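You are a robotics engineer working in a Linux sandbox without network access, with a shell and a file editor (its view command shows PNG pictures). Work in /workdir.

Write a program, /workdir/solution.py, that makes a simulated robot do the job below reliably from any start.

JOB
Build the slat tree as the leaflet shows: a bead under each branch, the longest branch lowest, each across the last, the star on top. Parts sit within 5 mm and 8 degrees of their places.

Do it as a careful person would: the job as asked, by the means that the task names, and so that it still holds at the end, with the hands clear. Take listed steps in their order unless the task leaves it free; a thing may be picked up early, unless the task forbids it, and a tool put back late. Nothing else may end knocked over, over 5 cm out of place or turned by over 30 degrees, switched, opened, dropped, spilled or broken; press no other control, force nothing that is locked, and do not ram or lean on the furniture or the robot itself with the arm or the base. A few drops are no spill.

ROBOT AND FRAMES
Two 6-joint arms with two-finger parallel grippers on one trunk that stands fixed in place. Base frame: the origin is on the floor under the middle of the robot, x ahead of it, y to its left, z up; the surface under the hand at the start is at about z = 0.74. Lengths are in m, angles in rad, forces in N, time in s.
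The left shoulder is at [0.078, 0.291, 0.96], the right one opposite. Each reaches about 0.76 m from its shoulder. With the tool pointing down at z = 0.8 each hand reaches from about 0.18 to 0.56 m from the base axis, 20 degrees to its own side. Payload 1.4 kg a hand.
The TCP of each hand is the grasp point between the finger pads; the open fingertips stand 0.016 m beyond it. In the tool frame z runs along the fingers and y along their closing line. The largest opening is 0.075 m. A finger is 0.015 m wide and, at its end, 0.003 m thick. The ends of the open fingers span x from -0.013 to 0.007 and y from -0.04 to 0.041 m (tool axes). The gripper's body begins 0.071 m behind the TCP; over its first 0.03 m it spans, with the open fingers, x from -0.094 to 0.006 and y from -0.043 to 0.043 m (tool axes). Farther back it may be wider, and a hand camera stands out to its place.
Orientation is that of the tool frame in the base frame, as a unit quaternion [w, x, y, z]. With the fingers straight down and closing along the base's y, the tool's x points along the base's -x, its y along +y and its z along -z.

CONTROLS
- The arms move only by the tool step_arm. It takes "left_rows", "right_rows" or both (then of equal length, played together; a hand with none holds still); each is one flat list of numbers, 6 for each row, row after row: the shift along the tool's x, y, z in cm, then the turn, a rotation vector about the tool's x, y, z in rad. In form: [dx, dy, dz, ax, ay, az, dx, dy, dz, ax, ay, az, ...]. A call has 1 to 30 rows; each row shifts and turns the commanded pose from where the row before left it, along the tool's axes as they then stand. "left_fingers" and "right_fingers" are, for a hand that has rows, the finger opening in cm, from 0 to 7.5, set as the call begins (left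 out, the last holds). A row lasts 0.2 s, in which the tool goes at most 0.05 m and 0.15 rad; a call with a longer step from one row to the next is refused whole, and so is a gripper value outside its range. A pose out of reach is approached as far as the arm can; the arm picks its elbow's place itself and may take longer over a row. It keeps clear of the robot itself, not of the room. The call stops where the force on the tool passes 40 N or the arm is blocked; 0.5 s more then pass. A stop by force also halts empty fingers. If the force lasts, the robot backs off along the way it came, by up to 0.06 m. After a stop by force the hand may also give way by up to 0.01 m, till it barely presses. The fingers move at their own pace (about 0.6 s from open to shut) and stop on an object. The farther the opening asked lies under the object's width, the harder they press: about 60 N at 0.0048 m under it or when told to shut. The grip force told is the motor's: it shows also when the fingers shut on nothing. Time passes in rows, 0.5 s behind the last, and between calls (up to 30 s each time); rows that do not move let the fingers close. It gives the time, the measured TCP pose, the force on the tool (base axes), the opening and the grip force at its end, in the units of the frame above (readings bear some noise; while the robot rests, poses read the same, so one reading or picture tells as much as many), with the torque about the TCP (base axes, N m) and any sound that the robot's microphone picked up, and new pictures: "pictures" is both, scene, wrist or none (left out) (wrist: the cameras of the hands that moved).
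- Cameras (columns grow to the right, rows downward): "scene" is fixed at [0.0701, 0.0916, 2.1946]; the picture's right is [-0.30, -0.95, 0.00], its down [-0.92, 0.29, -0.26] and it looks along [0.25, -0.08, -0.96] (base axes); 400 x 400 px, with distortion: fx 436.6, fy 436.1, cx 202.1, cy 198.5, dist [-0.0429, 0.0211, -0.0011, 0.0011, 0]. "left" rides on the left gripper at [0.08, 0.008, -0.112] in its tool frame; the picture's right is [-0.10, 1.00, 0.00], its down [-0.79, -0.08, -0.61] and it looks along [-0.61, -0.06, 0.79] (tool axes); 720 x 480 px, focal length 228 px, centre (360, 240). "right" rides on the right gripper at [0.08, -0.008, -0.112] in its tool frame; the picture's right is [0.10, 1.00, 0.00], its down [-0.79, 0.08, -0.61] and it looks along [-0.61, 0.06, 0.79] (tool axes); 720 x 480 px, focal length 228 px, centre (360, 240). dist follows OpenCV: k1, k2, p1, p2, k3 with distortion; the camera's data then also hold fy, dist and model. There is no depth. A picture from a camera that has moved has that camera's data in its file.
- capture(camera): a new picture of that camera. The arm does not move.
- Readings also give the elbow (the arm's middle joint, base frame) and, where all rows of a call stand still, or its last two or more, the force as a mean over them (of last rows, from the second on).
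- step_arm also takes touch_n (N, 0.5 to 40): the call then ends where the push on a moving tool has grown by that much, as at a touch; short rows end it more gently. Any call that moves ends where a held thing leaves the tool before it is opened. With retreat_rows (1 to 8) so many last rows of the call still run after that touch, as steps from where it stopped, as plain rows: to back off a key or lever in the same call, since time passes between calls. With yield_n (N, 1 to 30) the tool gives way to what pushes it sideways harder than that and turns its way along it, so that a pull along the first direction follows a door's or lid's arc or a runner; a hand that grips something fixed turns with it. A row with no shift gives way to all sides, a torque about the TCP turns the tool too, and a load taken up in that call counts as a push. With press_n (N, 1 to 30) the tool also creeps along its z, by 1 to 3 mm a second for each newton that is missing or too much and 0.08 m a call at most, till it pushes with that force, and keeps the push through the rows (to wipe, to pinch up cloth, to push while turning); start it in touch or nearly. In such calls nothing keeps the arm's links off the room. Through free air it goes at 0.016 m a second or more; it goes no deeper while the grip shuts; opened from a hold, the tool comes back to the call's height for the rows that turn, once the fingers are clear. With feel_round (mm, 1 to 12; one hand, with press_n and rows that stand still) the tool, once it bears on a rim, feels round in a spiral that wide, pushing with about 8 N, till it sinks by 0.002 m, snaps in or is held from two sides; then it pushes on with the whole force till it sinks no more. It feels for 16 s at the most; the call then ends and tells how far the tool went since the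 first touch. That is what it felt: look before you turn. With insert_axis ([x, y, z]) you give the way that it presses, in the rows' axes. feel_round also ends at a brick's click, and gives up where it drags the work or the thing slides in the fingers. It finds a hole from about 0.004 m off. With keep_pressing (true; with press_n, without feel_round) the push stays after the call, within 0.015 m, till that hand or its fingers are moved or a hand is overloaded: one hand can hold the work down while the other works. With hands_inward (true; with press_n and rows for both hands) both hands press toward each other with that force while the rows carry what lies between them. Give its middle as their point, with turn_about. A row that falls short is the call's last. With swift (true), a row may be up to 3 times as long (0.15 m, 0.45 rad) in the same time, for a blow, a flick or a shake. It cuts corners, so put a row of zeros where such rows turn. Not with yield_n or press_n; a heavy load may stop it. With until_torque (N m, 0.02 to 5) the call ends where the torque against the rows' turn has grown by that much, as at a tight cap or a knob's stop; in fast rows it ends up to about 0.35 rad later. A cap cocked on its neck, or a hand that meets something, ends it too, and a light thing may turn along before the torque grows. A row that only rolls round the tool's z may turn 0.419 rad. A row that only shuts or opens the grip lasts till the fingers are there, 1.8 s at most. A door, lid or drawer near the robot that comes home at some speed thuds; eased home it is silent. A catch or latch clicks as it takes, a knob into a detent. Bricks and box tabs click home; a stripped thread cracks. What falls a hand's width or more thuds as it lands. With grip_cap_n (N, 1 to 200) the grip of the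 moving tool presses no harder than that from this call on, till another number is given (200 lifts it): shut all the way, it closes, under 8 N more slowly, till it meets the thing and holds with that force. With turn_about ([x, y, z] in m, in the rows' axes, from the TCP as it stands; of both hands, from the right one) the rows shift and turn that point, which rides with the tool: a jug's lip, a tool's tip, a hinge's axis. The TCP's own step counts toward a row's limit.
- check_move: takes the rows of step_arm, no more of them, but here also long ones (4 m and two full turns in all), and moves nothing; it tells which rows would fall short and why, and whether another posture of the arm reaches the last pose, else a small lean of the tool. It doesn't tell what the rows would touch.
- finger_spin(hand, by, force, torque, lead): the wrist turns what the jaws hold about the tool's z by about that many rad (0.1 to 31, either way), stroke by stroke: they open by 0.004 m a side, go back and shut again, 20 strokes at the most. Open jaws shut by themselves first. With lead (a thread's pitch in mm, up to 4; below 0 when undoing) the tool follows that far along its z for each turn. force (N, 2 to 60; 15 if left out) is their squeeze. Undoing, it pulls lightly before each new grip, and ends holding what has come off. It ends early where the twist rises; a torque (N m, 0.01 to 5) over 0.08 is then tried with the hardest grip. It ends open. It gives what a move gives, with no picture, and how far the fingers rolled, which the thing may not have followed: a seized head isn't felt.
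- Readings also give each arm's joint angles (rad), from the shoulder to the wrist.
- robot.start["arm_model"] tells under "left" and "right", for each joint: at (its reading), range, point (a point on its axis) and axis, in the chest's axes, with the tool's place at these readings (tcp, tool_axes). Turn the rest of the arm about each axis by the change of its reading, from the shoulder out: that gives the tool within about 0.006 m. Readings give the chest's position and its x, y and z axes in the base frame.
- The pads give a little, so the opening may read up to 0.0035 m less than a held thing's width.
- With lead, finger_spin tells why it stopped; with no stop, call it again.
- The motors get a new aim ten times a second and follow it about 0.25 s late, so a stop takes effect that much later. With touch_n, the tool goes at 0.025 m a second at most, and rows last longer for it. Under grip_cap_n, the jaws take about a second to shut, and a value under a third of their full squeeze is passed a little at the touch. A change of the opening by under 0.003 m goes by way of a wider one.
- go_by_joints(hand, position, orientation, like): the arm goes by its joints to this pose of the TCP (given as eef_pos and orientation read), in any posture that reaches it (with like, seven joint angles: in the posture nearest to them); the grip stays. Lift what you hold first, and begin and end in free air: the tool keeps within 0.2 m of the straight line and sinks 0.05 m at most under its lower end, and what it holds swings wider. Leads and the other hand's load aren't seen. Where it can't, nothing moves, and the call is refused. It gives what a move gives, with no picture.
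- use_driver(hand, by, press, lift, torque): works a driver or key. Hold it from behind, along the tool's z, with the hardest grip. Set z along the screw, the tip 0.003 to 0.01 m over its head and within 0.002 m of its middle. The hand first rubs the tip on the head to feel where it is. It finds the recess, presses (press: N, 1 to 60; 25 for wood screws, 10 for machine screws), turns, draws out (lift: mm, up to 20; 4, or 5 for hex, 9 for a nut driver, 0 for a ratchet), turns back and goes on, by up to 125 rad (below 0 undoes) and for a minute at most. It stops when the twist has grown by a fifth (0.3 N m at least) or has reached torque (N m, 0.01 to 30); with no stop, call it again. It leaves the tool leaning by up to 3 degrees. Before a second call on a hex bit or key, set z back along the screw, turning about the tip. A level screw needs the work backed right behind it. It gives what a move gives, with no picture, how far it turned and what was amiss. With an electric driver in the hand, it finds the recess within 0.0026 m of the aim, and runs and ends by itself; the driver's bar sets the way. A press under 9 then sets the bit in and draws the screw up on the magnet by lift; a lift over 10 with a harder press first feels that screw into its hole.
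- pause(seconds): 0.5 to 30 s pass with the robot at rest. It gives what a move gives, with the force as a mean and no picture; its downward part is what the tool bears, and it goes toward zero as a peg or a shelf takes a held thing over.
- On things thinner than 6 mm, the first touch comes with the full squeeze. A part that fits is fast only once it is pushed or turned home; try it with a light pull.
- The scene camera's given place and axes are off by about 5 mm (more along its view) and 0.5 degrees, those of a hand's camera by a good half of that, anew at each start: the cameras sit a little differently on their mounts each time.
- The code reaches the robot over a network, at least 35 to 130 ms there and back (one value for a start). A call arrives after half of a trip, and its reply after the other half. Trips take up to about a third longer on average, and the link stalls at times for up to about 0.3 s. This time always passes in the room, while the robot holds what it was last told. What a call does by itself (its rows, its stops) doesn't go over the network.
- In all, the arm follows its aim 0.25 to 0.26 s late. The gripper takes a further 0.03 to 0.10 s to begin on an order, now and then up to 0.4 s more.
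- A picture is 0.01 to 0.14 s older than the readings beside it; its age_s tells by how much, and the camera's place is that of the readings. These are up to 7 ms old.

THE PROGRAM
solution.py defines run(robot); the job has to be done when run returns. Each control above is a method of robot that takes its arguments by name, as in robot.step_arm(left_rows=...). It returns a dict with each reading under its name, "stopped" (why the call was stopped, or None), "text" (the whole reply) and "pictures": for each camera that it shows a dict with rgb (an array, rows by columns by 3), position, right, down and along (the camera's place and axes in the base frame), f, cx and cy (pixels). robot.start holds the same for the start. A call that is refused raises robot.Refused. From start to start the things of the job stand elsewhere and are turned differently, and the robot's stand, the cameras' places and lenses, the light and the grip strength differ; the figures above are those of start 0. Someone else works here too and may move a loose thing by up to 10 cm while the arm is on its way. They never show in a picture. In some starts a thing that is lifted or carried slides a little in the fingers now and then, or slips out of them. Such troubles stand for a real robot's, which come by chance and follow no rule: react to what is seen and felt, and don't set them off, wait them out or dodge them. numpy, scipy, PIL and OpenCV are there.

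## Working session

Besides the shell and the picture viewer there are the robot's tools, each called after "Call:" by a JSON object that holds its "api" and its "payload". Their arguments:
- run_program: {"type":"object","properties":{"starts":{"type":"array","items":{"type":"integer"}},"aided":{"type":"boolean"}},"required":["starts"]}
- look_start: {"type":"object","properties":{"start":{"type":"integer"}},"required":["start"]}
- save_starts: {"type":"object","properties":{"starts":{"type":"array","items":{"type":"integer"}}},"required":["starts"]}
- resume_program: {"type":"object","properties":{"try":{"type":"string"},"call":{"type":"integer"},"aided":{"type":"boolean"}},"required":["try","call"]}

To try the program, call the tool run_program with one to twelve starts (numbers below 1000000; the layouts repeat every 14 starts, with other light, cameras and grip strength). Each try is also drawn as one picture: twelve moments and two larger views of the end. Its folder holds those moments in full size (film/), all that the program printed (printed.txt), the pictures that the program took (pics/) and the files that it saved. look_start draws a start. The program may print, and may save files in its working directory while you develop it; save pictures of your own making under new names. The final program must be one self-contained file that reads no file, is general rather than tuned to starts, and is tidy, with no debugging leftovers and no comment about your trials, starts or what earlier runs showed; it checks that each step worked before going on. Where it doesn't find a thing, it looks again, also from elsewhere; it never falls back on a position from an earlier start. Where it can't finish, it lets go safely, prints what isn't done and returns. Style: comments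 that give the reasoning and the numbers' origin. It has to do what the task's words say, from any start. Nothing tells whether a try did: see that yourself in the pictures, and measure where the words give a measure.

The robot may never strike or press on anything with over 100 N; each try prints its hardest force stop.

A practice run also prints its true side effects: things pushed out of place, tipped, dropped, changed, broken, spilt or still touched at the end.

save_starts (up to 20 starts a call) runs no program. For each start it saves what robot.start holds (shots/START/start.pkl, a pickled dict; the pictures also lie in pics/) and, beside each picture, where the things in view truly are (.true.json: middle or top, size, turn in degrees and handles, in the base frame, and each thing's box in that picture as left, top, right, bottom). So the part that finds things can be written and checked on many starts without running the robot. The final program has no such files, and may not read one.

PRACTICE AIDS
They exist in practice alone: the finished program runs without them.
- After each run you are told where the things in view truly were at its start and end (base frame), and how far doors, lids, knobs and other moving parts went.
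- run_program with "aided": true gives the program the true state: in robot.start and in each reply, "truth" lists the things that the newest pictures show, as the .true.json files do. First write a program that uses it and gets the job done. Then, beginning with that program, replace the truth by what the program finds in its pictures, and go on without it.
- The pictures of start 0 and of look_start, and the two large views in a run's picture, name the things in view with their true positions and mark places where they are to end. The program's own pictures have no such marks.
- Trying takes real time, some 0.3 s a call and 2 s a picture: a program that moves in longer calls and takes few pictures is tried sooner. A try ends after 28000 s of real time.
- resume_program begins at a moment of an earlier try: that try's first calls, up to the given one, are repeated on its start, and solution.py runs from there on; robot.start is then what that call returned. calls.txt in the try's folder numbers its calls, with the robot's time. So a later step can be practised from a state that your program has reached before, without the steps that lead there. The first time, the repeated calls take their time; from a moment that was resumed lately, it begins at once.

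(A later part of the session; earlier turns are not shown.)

```bash
cd /workdir; cat src/d_see.py
```

```text
# ---------------------------------------------------------------- seeing

VIEW_SPREAD = np.repeat([0.15 * DEG, 0.0006], 3)  # what the calibrated arm model leaves open
EDGE_NOISE = 0.4  # px


def tint(rgb):
    """log(R/G) and log(G/B): they tell colours apart however bright the light is."""
    logs = np.log(cv2.GaussianBlur(rgb.astype(np.float32), (0, 0), 0.6) + 4)
    return logs[..., :2] - logs[..., 1:]


def likeness(kind, maps):
    """From 0 to 1, how well pixels have a kind of part's colour.

    Against the grey table the tints are: branch -0.17, 0.28; bead 0.15, 0.25;
    stand 0.22, 0.33; trunk and bark 0.19, 0.16; star 0.24, 0.85.
    """
    red, yellow = maps[..., 1], maps[..., 2]
    if kind == "branch":
        return ramp(-red, 0.03, 0.13) * ramp(yellow, 0, 0.1)
    if kind == "star":
        return ramp(yellow, 0.3, 0.6) * ramp(red, 0.03, 0.1)
    if kind == "trunk":
        return ramp(red, 0.04, 0.15) * ramp(red - 0.62 * yellow, -0.02, 0.04)
    return ramp(red + 0.3 * yellow, 0.06, 0.18) * ramp(red - 0.36 * yellow, -0.01, 0.02)


def hull_of(pixels):
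    return cv2.convexHull(np.float32(pixels))[:, 0]


def summit(curves, at):
    """The places of the curves' peaks near these indices, between the samples."""
    at = at.clip(1, curves.shape[1] - 2)
    a, b, c = (curves[np.arange(len(at)), at + k] for k in (-1, 0, 1))
    return at + np.clip(0.5 * (a - c) / np.minimum(a - 2 * b + c, -1e-6), -1, 1)


def unhidden(eye, points, pieces):
    """Which of these points lie behind none of the pieces."""
    seen = np.ones(len(points), bool)
    if len(points) and pieces:
        rays = points - eye
        rays /= np.linalg.norm(rays, axis=1)[:, None]
        middles = np.array([apply(T, solid.middle) for solid, T in pieces]) - eye
        miss = (middles ** 2).sum(1) - (middles @ rays.T).max(1).clip(0) ** 2
        for (solid, T), squared in zip(pieces, miss):
            if squared < (solid.radius + 0.003) ** 2:
                back = inv(T)
                seen &= ~solid.hides(apply(back, eye), apply(back, points), 0.0012)
    return seen


class View(Estimate):
    """A hand camera's picture. Its pose T is that of the tool when it was taken."""

    def __init__(self, arm, picture, other):
        self.arm, self.posture = arm, arm.now
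        self.f, self.centre = picture["f"], np.array([picture["cx"], picture["cy"]]) - 0.5
        rgb = picture["rgb"]
        self.size = np.array(rgb.shape[1::-1])
        self.expect(np.eye(4), VIEW_SPREAD)
        self.other_arm = other.pieces(load=False)
        tints = tint(rgb)
        if arm.white is None:  # the camera's colour cast, from the table's brighter half
            u, v = self.pixels_of(box(np.arange(0.3, 0.7, 0.01), np.arange(-0.4, 0.4, 0.01), [TABLE_Z])).T
            light = rgb[v, u].max(1)
            arm.white = np.median(tints[v, u][(light > np.percentile(light[light < 235], 30)) & (light < 235)], 0)
        self.maps = np.dstack([rgb @ np.float32([0.299, 0.587, 0.114]), tints - arm.white])

    def update(self):
        super().update()
        self.tool = self.arm.true_tool(self.posture) @ self.local
        self.camera = self.tool @ self.arm.mount
        self.eye = self.camera[:3, 3]

    @property
    def T(self):
        return self.tool

    def levers(self):
        return {self: twists(self.T) * self.spread, self.arm: self.arm_levers}

    @cached_property
    def arm_levers(self):
        return self.arm.levers(self.posture)

    def camera_levers(self):
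        seat = twists(self.camera) * ERROR_SPREAD[-1]
        return {**self.levers(), self.arm: np.hstack([self.arm_levers[:, :-6], seat])}

    def ahead(self, points):
        return (points - self.eye) @ self.camera[:3, :3]

    def project(self, points):
        Q = self.ahead(points)
        return Q[..., :2] / np.maximum(Q[..., 2:], 1e-3) * self.f + self.centre

    def frames(self, pixels, border=4):
        return ((pixels > border) & (pixels < self.size - 1 - border)).all(-1)

    def pixels_of(self, points):
        pixels = self.project(points)
        return pixels[self.frames(pixels)].round().astype(int)

    def drop(self, pixels, z):
        """Where the pixels' rays meet the level z (far away for rays that rise)."""
        rays = np.c_[(np.atleast_2d(pixels) - self.centre) / self.f, np.ones(np.size(pixels) // 2)] @ self.camera[:3, :3].T
        return self.eye + rays * (self.eye[2] - z) / np.maximum(-rays[:, 2:], 1e-3)

    def robot(self):
        return hand_pieces(self.T, self.posture.opening, camera=False) + self.other_arm

    def cover(self, pieces, grow):
        """A mask of the pixels that the pieces cover, grown by so many pixels."""
        mask = np.zeros(self.maps.shape[:2], np.uint8)
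        for solid, T in pieces:
            points = apply(T, np.vstack([solid.corners, solid.dots]))
            points = points[self.ahead(points)[:, 2] > 0.005]
            if len(points):
                cv2.fillConvexPoly(mask, np.int32(hull_of(self.project(points)).round()), 1)
        return cv2.dilate(mask, np.ones((2 * grow + 1,) * 2)) > 0

    def along(self, corners, gap=2.5):
        """Points every few pixels on the corners' outline, and its outward normals in the picture."""
        depth, pixels = self.ahead(corners)[:, 2], self.project(corners)
        if depth.min() < 0.01:
            return np.zeros((0, 3)), np.zeros((0, 2))
        a = cv2.convexHull(np.float32(pixels), returnPoints=False)[:, 0]
        b = np.roll(a, -1)
        sides = pixels[b] - pixels[a]
        lengths = np.linalg.norm(sides, axis=1) + 1e-9
        ends = np.cumsum(lengths)
        spots = np.arange(gap / 2, ends[-1], max(gap, ends[-1] / 400))
        k = np.searchsorted(ends, spots)
        a, b, share = a[k], b[k], 1 - (ends[k] - spots) / lengths[k]
        share = share * depth[a] / (share * depth[a] + (1 - share) * depth[b])
        points = corners[a] + (corners[b] - corners[a]) * share[:, None]
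        inside = self.frames(self.project(points))
        return points[inside], (sides[k, ::-1] * [1, -1] / lengths[k, None])[inside]

    def edges(self, kind, pixels, normals, reach):
        """Search along the normals for a part's edge; gives the edge's pixels and where there was one.

        Colour tells which edge is the part's, but is blurred; brightness then tells its exact place.
        """
        steps = np.arange(-reach - 3, reach + 3.1, 0.5)
        lines = pixels[:, None] + normals[:, None] * steps[:, None]
        profiles = sum(cv2.remap(self.maps, np.float32(lines + normals[:, None, ::-1] * [side, -side]), None,
                                 cv2.INTER_CUBIC, borderMode=cv2.BORDER_REPLICATE) for side in (-1, 0, 1)) / 3
        steps, each = steps[6:-6], np.arange(len(pixels))
        slope = profiles[:, 7:-5, 0] - profiles[:, 5:-7, 0]
        if kind in ("dark", "light"):
            slope = slope if kind == "dark" else -slope
            best = slope.argmax(1)
            found = (slope[each, best] > 8) & (best > 0) & (best < len(steps) - 1)
            place = summit(slope, best)
        else:
            total = np.cumsum(likeness(kind, profiles), axis=1)
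            fall = (total[:, 5:-7] - total[:, :-12] - total[:, 11:-1] + total[:, 6:-6]) / 5
            rough = (fall - 0.1 * abs(steps) / reach).argmax(1)
            found, slope = fall[each, rough] > 0.35, abs(slope)
            # Before a thing of its own colour, a step of a sixth in brightness has to do; grain stays under that.
            alike = (total[:, 5:-7] - total[:, :-12] > 3) & (total[:, 11:-1] - total[:, 6:-6] > 3)
            contrast = alike * slope / (profiles[:, 6:-6, 0] + 20) * (1 - 0.3 * abs(steps) / reach)
            rough, found = np.where(found, rough, contrast.argmax(1)), found | (contrast.max(1) > 0.08)
            best = (slope * np.exp(-0.5 * ((steps - steps[rough, None]) / 1.3) ** 2)).argmax(1)
            place = np.where(slope[each, best] > 5, summit(slope, best), summit(fall, rough))
        return pixels + normals * (steps[0] + 0.5 * place)[:, None], found


class Marks:
    """Points of a thing (its own axes) and the pixels where a view shows them.

    Only the miss along each normal counts. Neighbours on an outline err alike, so
    many of them weigh little more than a few.
    """

    def __init__(self, view, thing, points, pixels, normals, noise, sought=np.zeros((0, 3)), circular=False, kind=None):
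        self.view, self.thing, self.points, self.pixels, self.normals = view, thing, points, pixels, normals
        self.noise, self.sought, self.circular, self.kind = noise, sought, circular, kind
        self.weight = (1 + len(points) / 10) ** -0.7 / noise ** 2

    def misses(self):
        return ((self.view.project(apply(self.thing.T, self.points)) - self.pixels) * self.normals).sum(1)

    def hits(self):
        return np.exp(-0.5 * self.misses() ** 2)

    def equations(self):
        """Normal equations for a small motion of the thing against the camera; far misses weigh little."""
        view, misses, T = self.view, self.misses(), self.thing.T
        points = apply(T, self.points)
        Q = view.ahead(points)
        pull = np.c_[self.normals, -(self.normals * Q[:, :2]).sum(1) / Q[:, 2]] * view.f / Q[:, 2:]
        pull = pull @ view.camera[:3, :3].T
        J = np.c_[np.cross(points, pull), pull, misses]
        if self.circular:  # a circle tells nothing about a turn round its axis
            J[:, :3] -= np.outer(J[:, :6] @ twists(T)[:, 2], T[:3, 2])
        weights = self.weight / (1 + (misses / (2 * self.noise)) ** 2)
        common = weights @ J  # blur moves all of an outline in or out: that much tells nothing
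        both = (J.T * weights) @ J - np.outer(common, common) / (weights.sum() + EDGE_NOISE ** -2)
        return both[:6, :6], both[:6, 6]


def agreement(marks, thing, beyond=0.0):
    """The share of a thing's visible outline that the pictures bear out, and that outline's size.

    With beyond, only what lies farther than that from its middle counts.
    """
    mine = [m for m in marks if m.thing is thing]
    sought = sum((np.linalg.norm(m.sought, axis=1) > beyond).sum() for m in mine)
    return sum(m.hits() @ (np.linalg.norm(m.points, axis=1) > beyond) for m in mine) / max(sought, 1), sought


def borne_out(marks, part):
    """Whether a part is where it should be: then it shows 0.5 to 0.9 of its outline, else under 0.2.

    A slat that has moved along itself still shows its sides, so its ends must show too.
    """
    ends, size = agreement(marks, part, abs(part.shape.corners).max() - BRANCH_POINT)
    return agreement(marks, part)[0] > 0.3 and (ends > 0.25 or size < 8)


def fit(marks, free, rounds=3):
    """Gauss-Newton: change the free estimates (arms before views) till the marks agree."""
    ends = np.cumsum([len(e.x) for e in free])
    columns = {e: np.arange(end - len(e.x), end) for e, end in zip(free, ends)}
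    for _ in range(rounds):
        H, g = np.eye(ends[-1]), np.concatenate([e.x for e in free])
        for m in marks:
            levers = m.thing.levers()
            for e, lever in m.view.camera_levers().items():
                levers[e] = levers.get(e, 0) - lever
            used = [e for e in levers if e in columns]
            if used and len(m.points):
                A, b = m.equations()
                L, at = np.hstack([levers[e] for e in used]), np.concatenate([columns[e] for e in used])
                H[np.ix_(at, at)] += L.T @ A @ L
                g[at] += L.T @ b
        step = np.linalg.solve(H, g)
        for e in free:
            e.x = e.x - step[columns[e]]
            e.update()


def trace(view, part, scene, reach):
    """Marks on a part's outline and rims, sought within so many pixels of where it should be."""
    T, shape = part.T, part.shape
    if not view.frames(view.project(apply(T, shape.dots))).any():
        return []
    eye = apply(inv(T), view.eye)
    hiders = view.robot() + [piece for p in scene if p is not part for piece in p.pieces()]
    lines = [(solid.corners, shape.kind) for solid in shape.solids]
    flattened = view.f * (abs(eye[2]) - shape.height / 2) / (eye @ eye)  # px for 1 m on its top face
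    lines += [(rim * [1, 1, np.sign(eye[2])], kind) for rim, kind in shape.rims if np.ptp(rim[:, 0]) * flattened > 3.5]
    marks = []
    for corners, kind in lines:
        points, normals = view.along(apply(T, corners))
        seen, own = unhidden(view.eye, points, hiders), apply(inv(T), points)
        for solid in shape.solids:
            if kind == shape.kind and solid.corners is not corners:
                seen &= ~solid.hides(eye, 2 * own - eye, 0.0002)
        if seen.any():
            pixels, found = view.edges(kind, view.project(points[seen]), normals[seen],
                                       reach if kind == shape.kind else min(reach, 3))
            rough = 0.001 * view.f / norm(eye) * (shape is STAND and kind != "dark")  # the bark is uneven
            marks.append(Marks(view, part, own[seen][found], pixels[found], normals[seen][found],
                               max(EDGE_NOISE, reach / 5, rough), own[seen], len(corners) >= 16, kind))
    return marks


def trace_fingers(view, reach):
    """Marks on the black fingers' outline: they tell how the camera sits on the hand."""
    spans = ((0.1, 0.85, 10), (0.2, 0.9, 8), (0.4, 0.6, 3), (0.3, 0.7, 3), (0.1, 1, 14))
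    line = FINGER_LINE + [0, view.posture.opening / 2, 0]
    points, ways = (np.array(column) for column in zip(
        *((a + (b - a) * share, b - a) for a, b, span in zip(line, line[1:], spans) for share in np.linspace(*span))))
    points, ways = np.vstack([points, points * [1, -1, 1]]), np.vstack([ways, ways * [-1, 1, -1]])
    pixels = view.project(apply(view.T, points))
    normals = (view.project(apply(view.T, points + ways / 100)) - pixels)[:, ::-1] * [-1, 1]
    normals /= np.linalg.norm(normals, axis=1)[:, None]
    pixels, found = view.edges("dark", pixels, normals, reach)
    return Marks(view, view, points[found], pixels[found], normals[found], max(EDGE_NOISE, reach / 5))


def match(views, parts, scene, free, reaches):
    """Trace the parts and fit, seeking more narrowly each time; gives the last marks."""
    for reach in reaches:
        marks = [m for view in views for part in parts for m in trace(view, part, scene, reach)]
        fit(marks, free, 2)
    return marks


def lying(shape, rest, yaw, xy, floor):
    """The pose of a part that lies in one of its ways, its length along yaw."""
    turn, height = shape.rests[rest]
    return pose(rot_z(yaw) @ turn, [*xy, floor + height])


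def guesses(view, outline, shapes, fallen):
    """For a blob's outline: the shapes and poses that could show so, each with its overlap."""
    floor = TABLE_Z + TRAY_FLOOR / 2
    xy, (length, width), angle = cv2.minAreaRect(np.float32(view.drop(outline, floor + 0.007)[:, :2]))
    yaw, area = (angle + 90 * (width > length)) * DEG, cv2.contourArea(outline)
    if norm(xy - view.eye[:2]) > min(0.55, 3.5 * (view.eye[2] - floor)):
        return
    for shape in shapes:
        for rest in range(len(shape.rests) if fallen else 1):
            turns = 12 if shape is STAR or (shape is BEAD and rest) else 1
            for turn in np.arange(turns) * math.pi * (1 + rest) / turns:
                T = lying(shape, rest, yaw + turn, xy, floor)
                for _ in range(2):
                    model = hull_of(view.project(apply(T, shape.corners)))
                    if not 0.4 < cv2.contourArea(model) / area < 2.5:
                        break
                    spots = [view.drop(o, T[2, 3]) for o in (outline, model)]
                    T = shifted(T, np.subtract(*((s.min(0) + s.max(0)) / 2 for s in spots)))
                else:
                    model = hull_of(view.project(apply(T, shape.corners)))
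                    common = cv2.intersectConvexConvex(outline, model)[0]
                    yield common / (area + cv2.contourArea(model) - common), Part(shape, T)


def sightings(view, shapes, known=(), fallen=False):
    """Parts of these shapes that lie in plain view, other than the known ones, with their scores."""
    blind = view.cover(view.robot(), 2)
    taken = view.cover([piece for p in known for piece in p.pieces()], 2)
    seen = []
    for kind in sorted({shape.kind for shape in shapes}):
        mask = np.uint8((likeness(kind, view.maps) > 0.5) & (view.maps[..., 0] > 12) & ~taken)
        mask = cv2.morphologyEx(mask, cv2.MORPH_OPEN, cv2.getStructuringElement(cv2.MORPH_CROSS, (3, 3)))
        for contour in cv2.findContours(mask, cv2.RETR_EXTERNAL, cv2.CHAIN_APPROX_NONE)[0]:
            contour = contour[:, 0]
            if cv2.contourArea(contour) < 25 or not view.frames(contour, 1).all() or blind[tuple(contour.T[::-1])].any():
                continue
            outline = hull_of(np.vstack([contour + d for d in ((0.5, 0), (-0.5, 0), (0, 0.5), (0, -0.5))]))
            options = guesses(view, outline, {shape for shape in shapes if shape.kind == kind}, fallen)
            scored = []
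            for overlap, part in sorted(options, key=lambda option: -option[0])[:3]:
                if overlap > 0.55:
                    marks = match([view], [part], known, [part.loosen(0.005, 0.15, 0.004, 0.05)], (4, 3, 2))
                    scored.append((agreement(marks, part)[0], part))
            seen += sorted((s for s in scored if s[0] > 0.55), key=lambda s: -s[0])[:1]
    return seen
```

```bash
cd /workdir; cat src/e_scene.py src/f_move.py
```

```text
# ---------------------------------------------------------------- the table

def wall(a, b, thickness, height):
    return Solid(*(box((x - thickness / 2, x + thickness / 2), (y - thickness / 2, y + thickness / 2), (0, height))
                   for x, y, _ in (a, b)))


def ring(corners):
    return list(zip(corners, np.roll(corners, -1, axis=0)))


def dotted(corners, count):
    return np.vstack([np.linspace(a, b, count, endpoint=False) for a, b in ring(corners)]).round(5)


def tray_corners(grow):
    return np.c_[np.add(TRAY_HALF, grow) * [[1, 1], [-1, 1], [-1, -1], [1, -1]], [TRAY_RIM - 0.004] * 4]


TRAY = Shape("tray", [wall(a, b, 0.008, TRAY_RIM) for a, b in ring(tray_corners(0))])
TRAY_EDGES = np.vstack([dotted(tray_corners(grow), 12) for grow in (-0.003, 0.003)])
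# The leaflet's board is 0.42 m wide and 0.265 m high and leans back on an easel.
BOARD_CORNERS = np.array([[0, 0.21, 0], [0.153, 0.21, 0.265], [0.153, -0.21, 0.265], [0, -0.21, 0]])
BOARD = Shape("leaflet", [Solid(BOARD_CORNERS, BOARD_CORNERS * [0, 1, 0] + [0.193, 0, 0])])
# The robot's own chest: the shelf that bears both arms, and the scene camera's mast on it.
CHEST = Shape("chest", [Solid(box((-0.1, 0.164), (-0.43, 0.43), (0.79, 0.86))),
                        Solid(box((-0.1, 0.06), (-0.07, 0.07), (0.86, 1.5)))])
CHEST_EDGES = box([0.163], np.linspace(-0.25, 0.25, 30), (0.794, 0.858))
CELL = 0.003  # of the plan views
PLAN = np.dstack(np.meshgrid(np.arange(0.05, 1.05, CELL), np.arange(-0.8, 0.8, CELL)))


class EdgeMap:
    """Finds the grey fixtures: only where their edges truly are do all pictures have edges."""

    def __init__(self, views):
        self.edges = {}
        for view in views:
            light = np.log(cv2.GaussianBlur(view.maps[..., 0], (0, 0), 1.0) + 10)
            self.edges[view] = np.where(view.cover(view.robot(), 3), np.nan, ramp(np.hypot(*np.gradient(light)), 0.015, 0.08))

    def at(self, points):
        """The pictures' mean edge strength at a table of points; nearer views count more."""
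        total, weights = 0, 3.0
        for view, edges in self.edges.items():
            values = cv2.remap(edges, np.float32(view.project(points)), None, cv2.INTER_LINEAR, borderValue=math.nan)
            weight = np.isfinite(values) / (((points - view.eye) ** 2).sum(2) + 0.05)
            total, weights = total + weight * np.nan_to_num(values), weights + weight
        return np.float32(total / weights)

    def near(self, T, points, xs, ys):
        """The best pose for points on a thing's edges, within so many mm and a degree of T."""
        poses = [T @ pose(rot_z(turn * DEG / 2), [x / 1000, y / 1000, 0])
                 for x, y, turn in product(range(-xs, xs + 1), range(-ys, ys + 1), range(-2, 3))]
        return poses[self.at(np.array([apply(P, points) for P in poses])).mean(1).argmax()]

    def find(self, points, yaws, count):
        """The best poses on the table for points on a thing's edges."""
        pad, (rows, columns) = 100, PLAN.shape[:2]
        levels = {z: np.pad(self.at(np.insert(PLAN, 2, TABLE_Z + z, axis=2)), pad) for z in set(points[:, 2])}
        best, best_yaw = np.zeros((rows, columns)), np.zeros((rows, columns))
        for yaw in yaws:
            cells = pad + np.round(points @ rot_z(yaw).T / CELL).astype(int)
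            score = sum(levels[z][j:j + rows, i:i + columns] for (i, j, _), z in zip(cells, points[:, 2])) / len(points)
            best_yaw[score > best] = yaw
            best = np.maximum(best, score)
        found = []
        while len(found) < count and best.max() > 0.3:
            at = np.unravel_index(best.argmax(), best.shape)
            found.append(self.near(pose(rot_z(best_yaw[at]), [*PLAN[at], TABLE_Z]), points, 4, 4))
            best[np.linalg.norm(PLAN - PLAN[at], axis=2) < 0.26] = 0
        return found


class Scene:
    """What is known of the things on the table."""

    def __init__(self):
        self.parts, self.trays, self.fixtures, self.area = [], [], [], None
        self.lost_at = []  # places where parts went out of sight

    @property
    def things(self):
        return self.parts + self.fixtures

    def all(self, shape):
        return [part for part in self.parts if part.shape is shape]

    def missing(self):
        return [shape for shape in dict.fromkeys(KIT) if len(self.all(shape)) < KIT.count(shape)]

    def chart(self, views, arms):
        """Find the things and both arms' errors together, from views in many postures."""
        for reach in (10, 5, 3, 2):
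            fingers = [trace_fingers(view, reach) for view in views[:6]]
            fit(fingers, arms + views)
        # At first, two views may show a thing 10 cm apart. So the things that can't be mixed
        # up come first, and the beads last, when the arms are nearly calibrated.
        self.gather(views, arms, fingers, [STAND, TRUNK, STAR], 0.15)
        self.gather(views, arms, fingers, [STAND, TRUNK, STAR] + BRANCHES, 0.06)
        for part in self.gather(views, arms, fingers, KIT, 0.02):
            self.admit(part, views)
        for reach in (3, 2):
            self.refine(views, arms, fingers, reach, 0.003)
        edges = EdgeMap(views)
        self.trays = edges.find(TRAY_EDGES, np.arange(-90, 90) * DEG, 2)
        self.refine(views, arms, fingers, 2, 0.0004)
        self.trays = [edges.near(T, TRAY_EDGES, 4, 4) for T in self.trays]
        self.fixtures = [Part(TRAY, T) for T in self.trays]
        self.fixtures += [Part(BOARD, T) for T in edges.find(dotted(BOARD_CORNERS, 6), np.arange(-60, 61) * DEG, 1)]
        self.area = hull_of(np.vstack([apply(thing.T, thing.shape.corners)[:, :2] for thing in self.things]))
        self.fixtures.append(Part(CHEST, edges.near(np.eye(4), CHEST_EDGES, 35, 0)))

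    def gather(self, views, arms, fingers, shapes, gate):
        """Take sightings within a gate for one part, and fit the arms to that; gives the best borne out parts first."""
        spots = {}
        for score, new, view in sorted(((*seen, view) for view in views for seen in sightings(view, shapes)),
                                       key=lambda sighting: -sighting[0]):
            pixel = view.project(new.T[:3, 3])
            near = [p for p in spots if p.shape is new.shape and norm(p.xy - new.xy) < gate]
            part = min(near, key=lambda p: norm(p.xy - new.xy)) if near else self.lay(new).loosen(0.1, 0, 0.003)
            spots.setdefault(part, []).append((score, view, np.array([pixel, pixel])))
        for noise in (15, 6, 2.5, 1):
            marks = [(score, Marks(view, part, np.zeros((2, 3)), pixels, np.eye(2), noise))
                     for part, seen in spots.items() for score, view, pixels in seen]
            fit(fingers + [m for _, m in marks], arms + views + list(spots))
        return sorted(spots, key=lambda part: -sum((score - 0.5) * m.hits().sum() for score, m in marks if m.thing is part))

    def admit(self, part, views):
        """Add a part if the kit lacks it and the views bear it out. Stand and star are tried at several turns."""
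        if part.shape not in self.missing() or any(norm(p.T[:3, 3] - part.T[:3, 3]) < 0.02 for p in self.parts):
            return
        results, T = [], part.T
        for turn in np.arange(0, part.shape.period - 0.01, 30 * DEG) if part.shape in (STAND, STAR) else [0]:
            part.expect(pose(rot_z(turn) @ T[:3, :3], T[:3, 3])).loosen(0.005, 0.3, 0.003)
            marks = match(views, [part], self.things, [part], (3, 2, 2))
            results.append((agreement(marks, part)[0], agreement([m for m in marks if m.kind == "dark"], part)[0], part.T))
        score, hole, T = max(results, key=lambda result: result[0])
        if score > 0.5 and (hole > 0.5 or part.shape is not BEAD):  # a ball is no bead
            self.parts.append(part.expect(T))

    def notice(self, view, tree):
        """Forget loose parts that are plainly gone from a view, and add missing ones that it shows."""
        for part in [p for p in self.parts if p not in tree and not p.parent and norm(p.T[:3, 3] - view.eye) < 0.4]:
            score, size = agreement(trace(view, part, self.things, 3), part)
            if score < 0.08 and size > 15:
                LOG('GONE', part.shape.name, part.xy, score, size)
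                self.parts.remove(part)
        for score, part in sorted(sightings(view, self.missing(), self.parts, True), key=lambda sighting: -sighting[0]):
            if self.on_table(part.xy, -0.15):
                self.admit(self.lay(part), [view])
                LOG('sighted', part.shape.name, score, part in self.parts, part.T[:3, 3] * 1e3, yaw_of(part.T) / DEG, part.T[2, :3])

    def refine(self, views, arms, fingers, reach, rise):
        marks = [m for view in views for part in self.parts for m in trace(view, part, self.things, reach)]
        fit(fingers + marks, arms + views + [self.lay(part).loosen(0.02, 0.3, rise) for part in self.parts], 4)

    def on_table(self, xy, margin=0.02):
        """Between the things that lay there at first, there surely is table."""
        return cv2.pointPolygonTest(self.area, tuple(map(float, xy)), True) > margin

    def floor(self, xy, shape):
        """The height of what a part of this shape lies on at this place."""
        for stand in self.all(STAND):
            if shape is not STAND and norm(xy - stand.xy) < STAND_RADIUS:
                return stand.T[2, 3] + STAND_HEIGHT / 2
        if not self.trays:
            return TABLE_Z + TRAY_FLOOR / 2
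        on_tray = any((abs(apply(inv(tray), np.r_[xy, 0])[:2]) < TRAY_HALF).all() for tray in self.trays)
        return TABLE_Z + TRAY_FLOOR * on_tray

    def lay(self, part):
        """Put a part's pose level on the floor, in the way of lying that is nearest to it."""
        R = part.T[:3, :3]
        rest = min(range(len(part.shape.rests)), key=lambda k: norm(R[2] - part.shape.rests[k][0][2]))
        yaw = yaw_of(R @ part.shape.rests[rest][0].T)
        return part.expect(lying(part.shape, rest, yaw, part.xy, self.floor(part.xy, part.shape)))


# ---------------------------------------------------------------- moving

FRICTION_LAG = np.array([1.5, 4, 4, 12, 8, 10]) / 1000  # rad by which each joint trails its aim
ROW_SHIFT, ROW_TURN = 0.04, 0.12  # four fifths of what a row may go
SHUT, OPEN = 0.0, 0.075
# Hand poses (x, y, z, yaw toward the middle, lean) that show the whole table and turn every
# joint widely. They stay over the tallest loose part and short of the leaflet.
SURVEY = ((0.30, 0.17, 0.98, 0, 0), (0.37, 0.25, 0.99, 0, 10), (0.29, 0.42, 0.97, 0, 0),
          (0.47, 0.45, 1.00, 20, 20), (0.48, 0.30, 0.97, 70, 5), (0.45, 0.14, 1.00, 80, 40),
          (0.50, 0.15, 1.00, 0, 40), (0.45, 0.14, 0.88, 35, 30), (0.50, 0.33, 0.90, 0, 20),
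          (0.36, 0.42, 0.91, -70, 15), (0.26, 0.28, 0.95, 80, 0))


class Mishap(Exception):
    """A step did not work; it is taken up anew after a fresh look."""


class Room:
    """The obstacles about an arm."""

    def __init__(self, things, pieces=()):
        pieces = [piece for thing in things for piece in thing.pieces()] + list(pieces)
        self.solids = [(solid, inv(T), apply(T, solid.dots)) for solid, T in pieces]
        self.low = np.array([dots.min(0) for _, _, dots in self.solids])
        self.high = np.array([dots.max(0) for _, _, dots in self.solids])

    def clearance(self, pieces, enough=0.02, stop=0.0):
        """The pieces' least distance from the obstacles, as far as it lies between stop and enough."""
        least = enough
        for solid, T in pieces:
            dots = apply(T, solid.dots)
            gaps = np.maximum(self.low - dots.max(0), dots.min(0) - self.high).max(1)
            for k in np.flatnonzero(gaps < least):
                other, back, its_dots = self.solids[k]
                least = min(least, other.clearance(apply(back, dots)), solid.clearance(apply(inv(T), its_dots)))
                if least < stop:
                    return least
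        return least

    def clear(self, pieces, margin):
        return self.clearance(pieces, margin, margin) >= margin


def lowest(pieces):
    return min((solid.corners @ T[2, :3]).min() + T[2, 3] for solid, T in pieces)


def apart(a, b):
    """About how far the hand goes between two postures: each joint's turn times its usual lever."""
    return norm((b - a) * [0.55, 0.45, 0.4, 0.25, 0.2, 0.12])


def joint_line(a, b):
    """Postures from a (left out) to b, the hand going about 12 mm from one to the next."""
    return list(np.linspace(a, b, 2 + int(apart(a, b) / 0.012))[1:])


def route(arm, goal, room, berth):
    """The corners of a way to a posture that gives everything a berth (less near its ends), or None.

    From both ends, straight legs are tried toward random postures till they meet.
    """
    def free(q):
        margin = min(berth, *(gap + 0.12 * apart(q, end) for end, gap in ends))
        pieces, tool = arm.pieces(q), arm.frames(q)[-1]
        return (lowest(pieces) > TABLE_Z + TRAY_FLOOR + margin and apart(arm.solve(tool)[0], q) < 1e-3
                and tool[0, 3] > 0.1 and arm.elbow_room(q) > tightest and room.clear(pieces, margin))

    def grow(ways, to):
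        way = min(ways, key=lambda way: apart(way[-1], to) + 0.05 * len(way))
        line = joint_line(way[-1], to)
        steps = list(takewhile(free, line))
        if len(steps) < len(line):
            steps = steps[:-2]
        ways.append(way + steps[-1:])
        return ways[-1]

    start, random = arm.now.q, np.random.default_rng(0)
    ends = [(q, min(room.clearance(arm.pieces(q), stop=-1), lowest(arm.pieces(q)) - TABLE_Z - TRAY_FLOOR) - 0.003)
            for q in (start, goal)]
    tightest = min(0, arm.elbow_room(start), arm.elbow_room(goal)) - 0.002
    sides = [[start]], [[goal]]
    for n, spread in enumerate(np.linspace(0, 1, 200) ** 0.5):
        via = start + (goal - start) * random.uniform() + 0.7 * spread * (random.normal(size=6) - [0, 1, 0, 0, 0, 0])
        here = grow(sides[n % 2], via.clip(arm.limits[:, 0] + 0.02, arm.limits[:, 1] - 0.02))
        there = grow(sides[1 - n % 2], here[-1])
        if apart(here[-1], there[-1]) < 1e-6:
            rest, corners = (here + there[-2::-1])[::-1 if n % 2 else 1], []
            while len(rest) > 1:  # leave out needless corners
                rest = rest[next(k for k in range(len(rest) - 1, 0, -1)
                                 if k == 1 or all(map(free, joint_line(rest[0], rest[k])))):]
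                corners.append(rest[0])
            return corners
    return None


class Rig:
    """Moves both arms by their true, calibrated poses, and takes their pictures."""

    def __init__(self, robot):
        self.robot, self.scene = robot, Scene()
        self.arms = [Arm(name, robot.start) for name in ("left", "right")]

    def other(self, arm):
        return self.arms[arm is self.arms[0]]

    def read(self, reply):
        for arm in self.arms:
            arm.now = Posture(arm, reply)
            arm.now.lag = arm.solve(arm.aim)[0] - arm.now.q

    def play(self, ways, fingers=None, **options):
        """One call through these postures for each arm. Each joint is aimed ahead by its friction."""
        aims = {arm: arm.aim for arm in ways}
        for arm, way in ways.items():
            rows, last = [], arm.now.q
            for q in way:
                arm.heading, last = np.clip(arm.heading + (q - last) / (FRICTION_LAG / 2 + 0.001), -1, 1), q
                aim = arm.frames(q + FRICTION_LAG * arm.heading)[-1]
                step, aims[arm] = inv(aims[arm]) @ aim, aim
                rows += np.r_[100 * step[:3, 3], rotvec(step[:3, :3])].tolist()
            options[arm.name + "_rows"] = rows or [0.0] * (6 if fingers is None else 24)
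            if fingers is not None:
                options[arm.name + "_fingers"] = 100 * min(fingers, OPEN)
        reply = self.robot.step_arm(**options)
        for arm in ways:
            arm.aim = aims[arm]
        self.read(reply)
        LOG('HEARD', reply.get('heard')) if reply.get('heard') else 0
        if reply["stopped"] or any(norm(arm.aim - arm.now.read) > 0.12 or norm((arm.aim - arm.now.read)[:3, 3]) > 0.025
                                   for arm in ways):
            for arm in ways:
                self.hold_still(arm)
            raise Mishap(reply["stopped"] or "an arm fell short of its way")
        return reply

    def hold_still(self, arm):
        """At the start or after a stop, only a move to a stated pose tells what is commanded: the one where the tool is."""
        arm.aim = arm.now.read
        x, y, z, w = Rotation.from_matrix(arm.aim[:3, :3]).as_quat()
        self.read(self.robot.go_by_joints(hand=arm.name, position=arm.aim[:3, 3].tolist(),
                                          orientation=[w, x, y, z], like=np.insert(arm.now.q, 2, 0).tolist()))

    def grip(self, arm, opening, force=200):
        self.play({arm: []}, opening, grip_cap_n=force)

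    def follow(self, ways, pace=1.0, fingers=None):
        """Go along finely spaced postures, starting and ending gently."""
        courses = {}
        for arm, way in ways.items():
            way = np.array([arm.now.q, *way])
            tools = [arm.frames(q)[-1] for q in way]
            rows = [max(norm(B[:3, 3] - A[:3, 3]) / ROW_SHIFT, norm(B[:3, :3] - A[:3, :3]) / 2 ** 0.5 / ROW_TURN) + 1e-9
                    for A, B in zip(tools, tools[1:])]
            courses[arm] = way, np.r_[0, np.cumsum(rows)] / pace
        longest = max(rows[-1] for _, rows in courses.values())
        calls = math.ceil(longest / 26)
        count = math.ceil(longest / calls) + min(4, math.ceil(2 * longest))
        speeds = np.minimum(np.minimum(np.arange(count) + 1, np.arange(count)[::-1] + 0.5), 4)
        for call in range(calls):
            shares = (call + np.cumsum(speeds) / speeds.sum()) / calls
            self.play({arm: np.array([np.interp(shares * rows[-1], rows, joint) for joint in way.T]).T
                       for arm, (way, rows) in courses.items()}, fingers)

    def glide(self, arm, *tools, pace=0.25):
        """Move the tool along straight lines through these poses."""
        way = [arm.motors_for(T) for A, B in zip((arm.tool, *tools), tools) for T in between(A, B, 0.005)]
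        if min(room for _, room in way) < 0:
            raise Mishap(f"a pose is out of the {arm.name} arm's reach")
        self.follow({arm: [q for q, _ in way]}, pace)

    def settle(self, arm, tool, point):
        """Take up what friction leaves, till a point that rides with the tool is within 1.7 mm."""
        for _ in range(3):
            LOG('settle', (apply(arm.tool, point) - apply(tool, point)) * 1e3)
            if norm(apply(arm.tool, point) - apply(tool, point)) < 0.0017:
                return
            self.glide(arm, tool)

    def room(self, arm, *left_out, alone=False):
        things = [t for t in self.scene.things if t not in left_out and all(t is not a.held for a in self.arms)]
        return Room(things, () if alone else self.other(arm).pieces())

    def travel(self, arm, tool, fingers=None, may_ask=True):
        """Go to a pose through free air, round whatever is in the way; the other arm may be asked to leave."""
        for berth, pace, ask in ((0.025, 1, False), (0.012, 0.4, False), (0.012, 0.4, may_ask)):
            if ask:
                self.rest(self.other(arm), may_ask=False)
            corners = route(arm, arm.motors_for(tool)[0], self.room(arm), berth)
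            if corners:
                break
        else:
            raise Mishap(f"the {arm.name} arm has no free way")
        for q in corners:
            self.follow({arm: joint_line(arm.now.q, q)}, pace * (0.7 if arm.held else 1.0))
        if fingers is not None and abs(fingers - arm.now.opening) > 0.001:
            self.grip(arm, fingers)

    def rest(self, arm, may_ask=True):
        self.travel(arm, pose(hand_axes(0, 15 * DEG), [0.3, 0.42 * arm.side, 0.98]), may_ask=may_ask)

    def make_way(self, arm, tools):
        """Send the other arm to its rest if it is near these poses."""
        room = Room([], self.other(arm).pieces())
        if not all(room.clear(arm.pieces(arm.motors_for(T)[0]), 0.04) for T in tools):
            self.rest(self.other(arm))

    def look(self, *arms):
        """A view from each of these hands, at rest."""
        reply = self.play({arm: [] for arm in arms}, pictures="wrist")
        views = [View(arm, reply["pictures"][arm.name], self.other(arm)) for arm in arms]
        for view in views:
            if view.arm.held:
                view.arm.held.parent = view
        return views

    def viewpoints(self, arm, points, hiders, room, distance, slope):
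        """Free hand poses that show the points, nearest to that distance and downward slope first."""
        target, options = points.mean(0), []
        for yaw, farther, steeper, up in product(np.arange(-180, 180, 20) * DEG, (0, 0.05, 0.12, 0.2),
                                                 np.array([0, -12, 15]) * DEG, np.array([15, 32, 48]) * DEG):
            # "up" is the target's angle from the fingers' direction; the fingertips are at 30 degrees.
            R = hand_axes(yaw, math.pi / 2 - slope - steeper - up)
            eye = target - (distance + farther) * (rot_z(yaw) @ rot_y(slope + steeper))[:, 0]
            tool = pose(R, eye - R @ arm.mount[:3, 3])
            q, spare = arm.motors_for(tool)
            if spare > 0.08:
                options.append((8 * farther + 2 * abs(steeper) + 0.3 * norm(q - arm.now.q), q, tool, eye))
        for _, q, tool, eye in sorted(options, key=lambda option: option[0]):
            hand = hand_pieces(tool, OPEN)
            if (lowest(hand) > TABLE_Z + 0.03 and unhidden(eye, points, hiders + hand[:-2]).mean() > 0.8
                    and room.clear(arm.pieces(q) + hand, 0.03)):
                yield tool

    def survey(self):
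        views = [View(arm, self.robot.start["pictures"][arm.name], self.other(arm)) for arm in self.arms]
        for arm in self.arms:
            self.hold_still(arm)
        for n, (x, y, z, yaw, lean) in enumerate(SURVEY):
            goals = {arm: pose(hand_axes(-arm.side * yaw * DEG, lean * DEG), [x, arm.side * y, z]) for arm in self.arms}
            # Open and nearly shut fingers hide different parts of the table.
            self.follow({arm: joint_line(arm.now.q, arm.motors_for(T)[0]) for arm, T in goals.items()},
                        fingers=OPEN if n % 3 == 1 else 0.01)
            views += self.look(*self.arms)
        self.scene.chart(views, self.arms)
```

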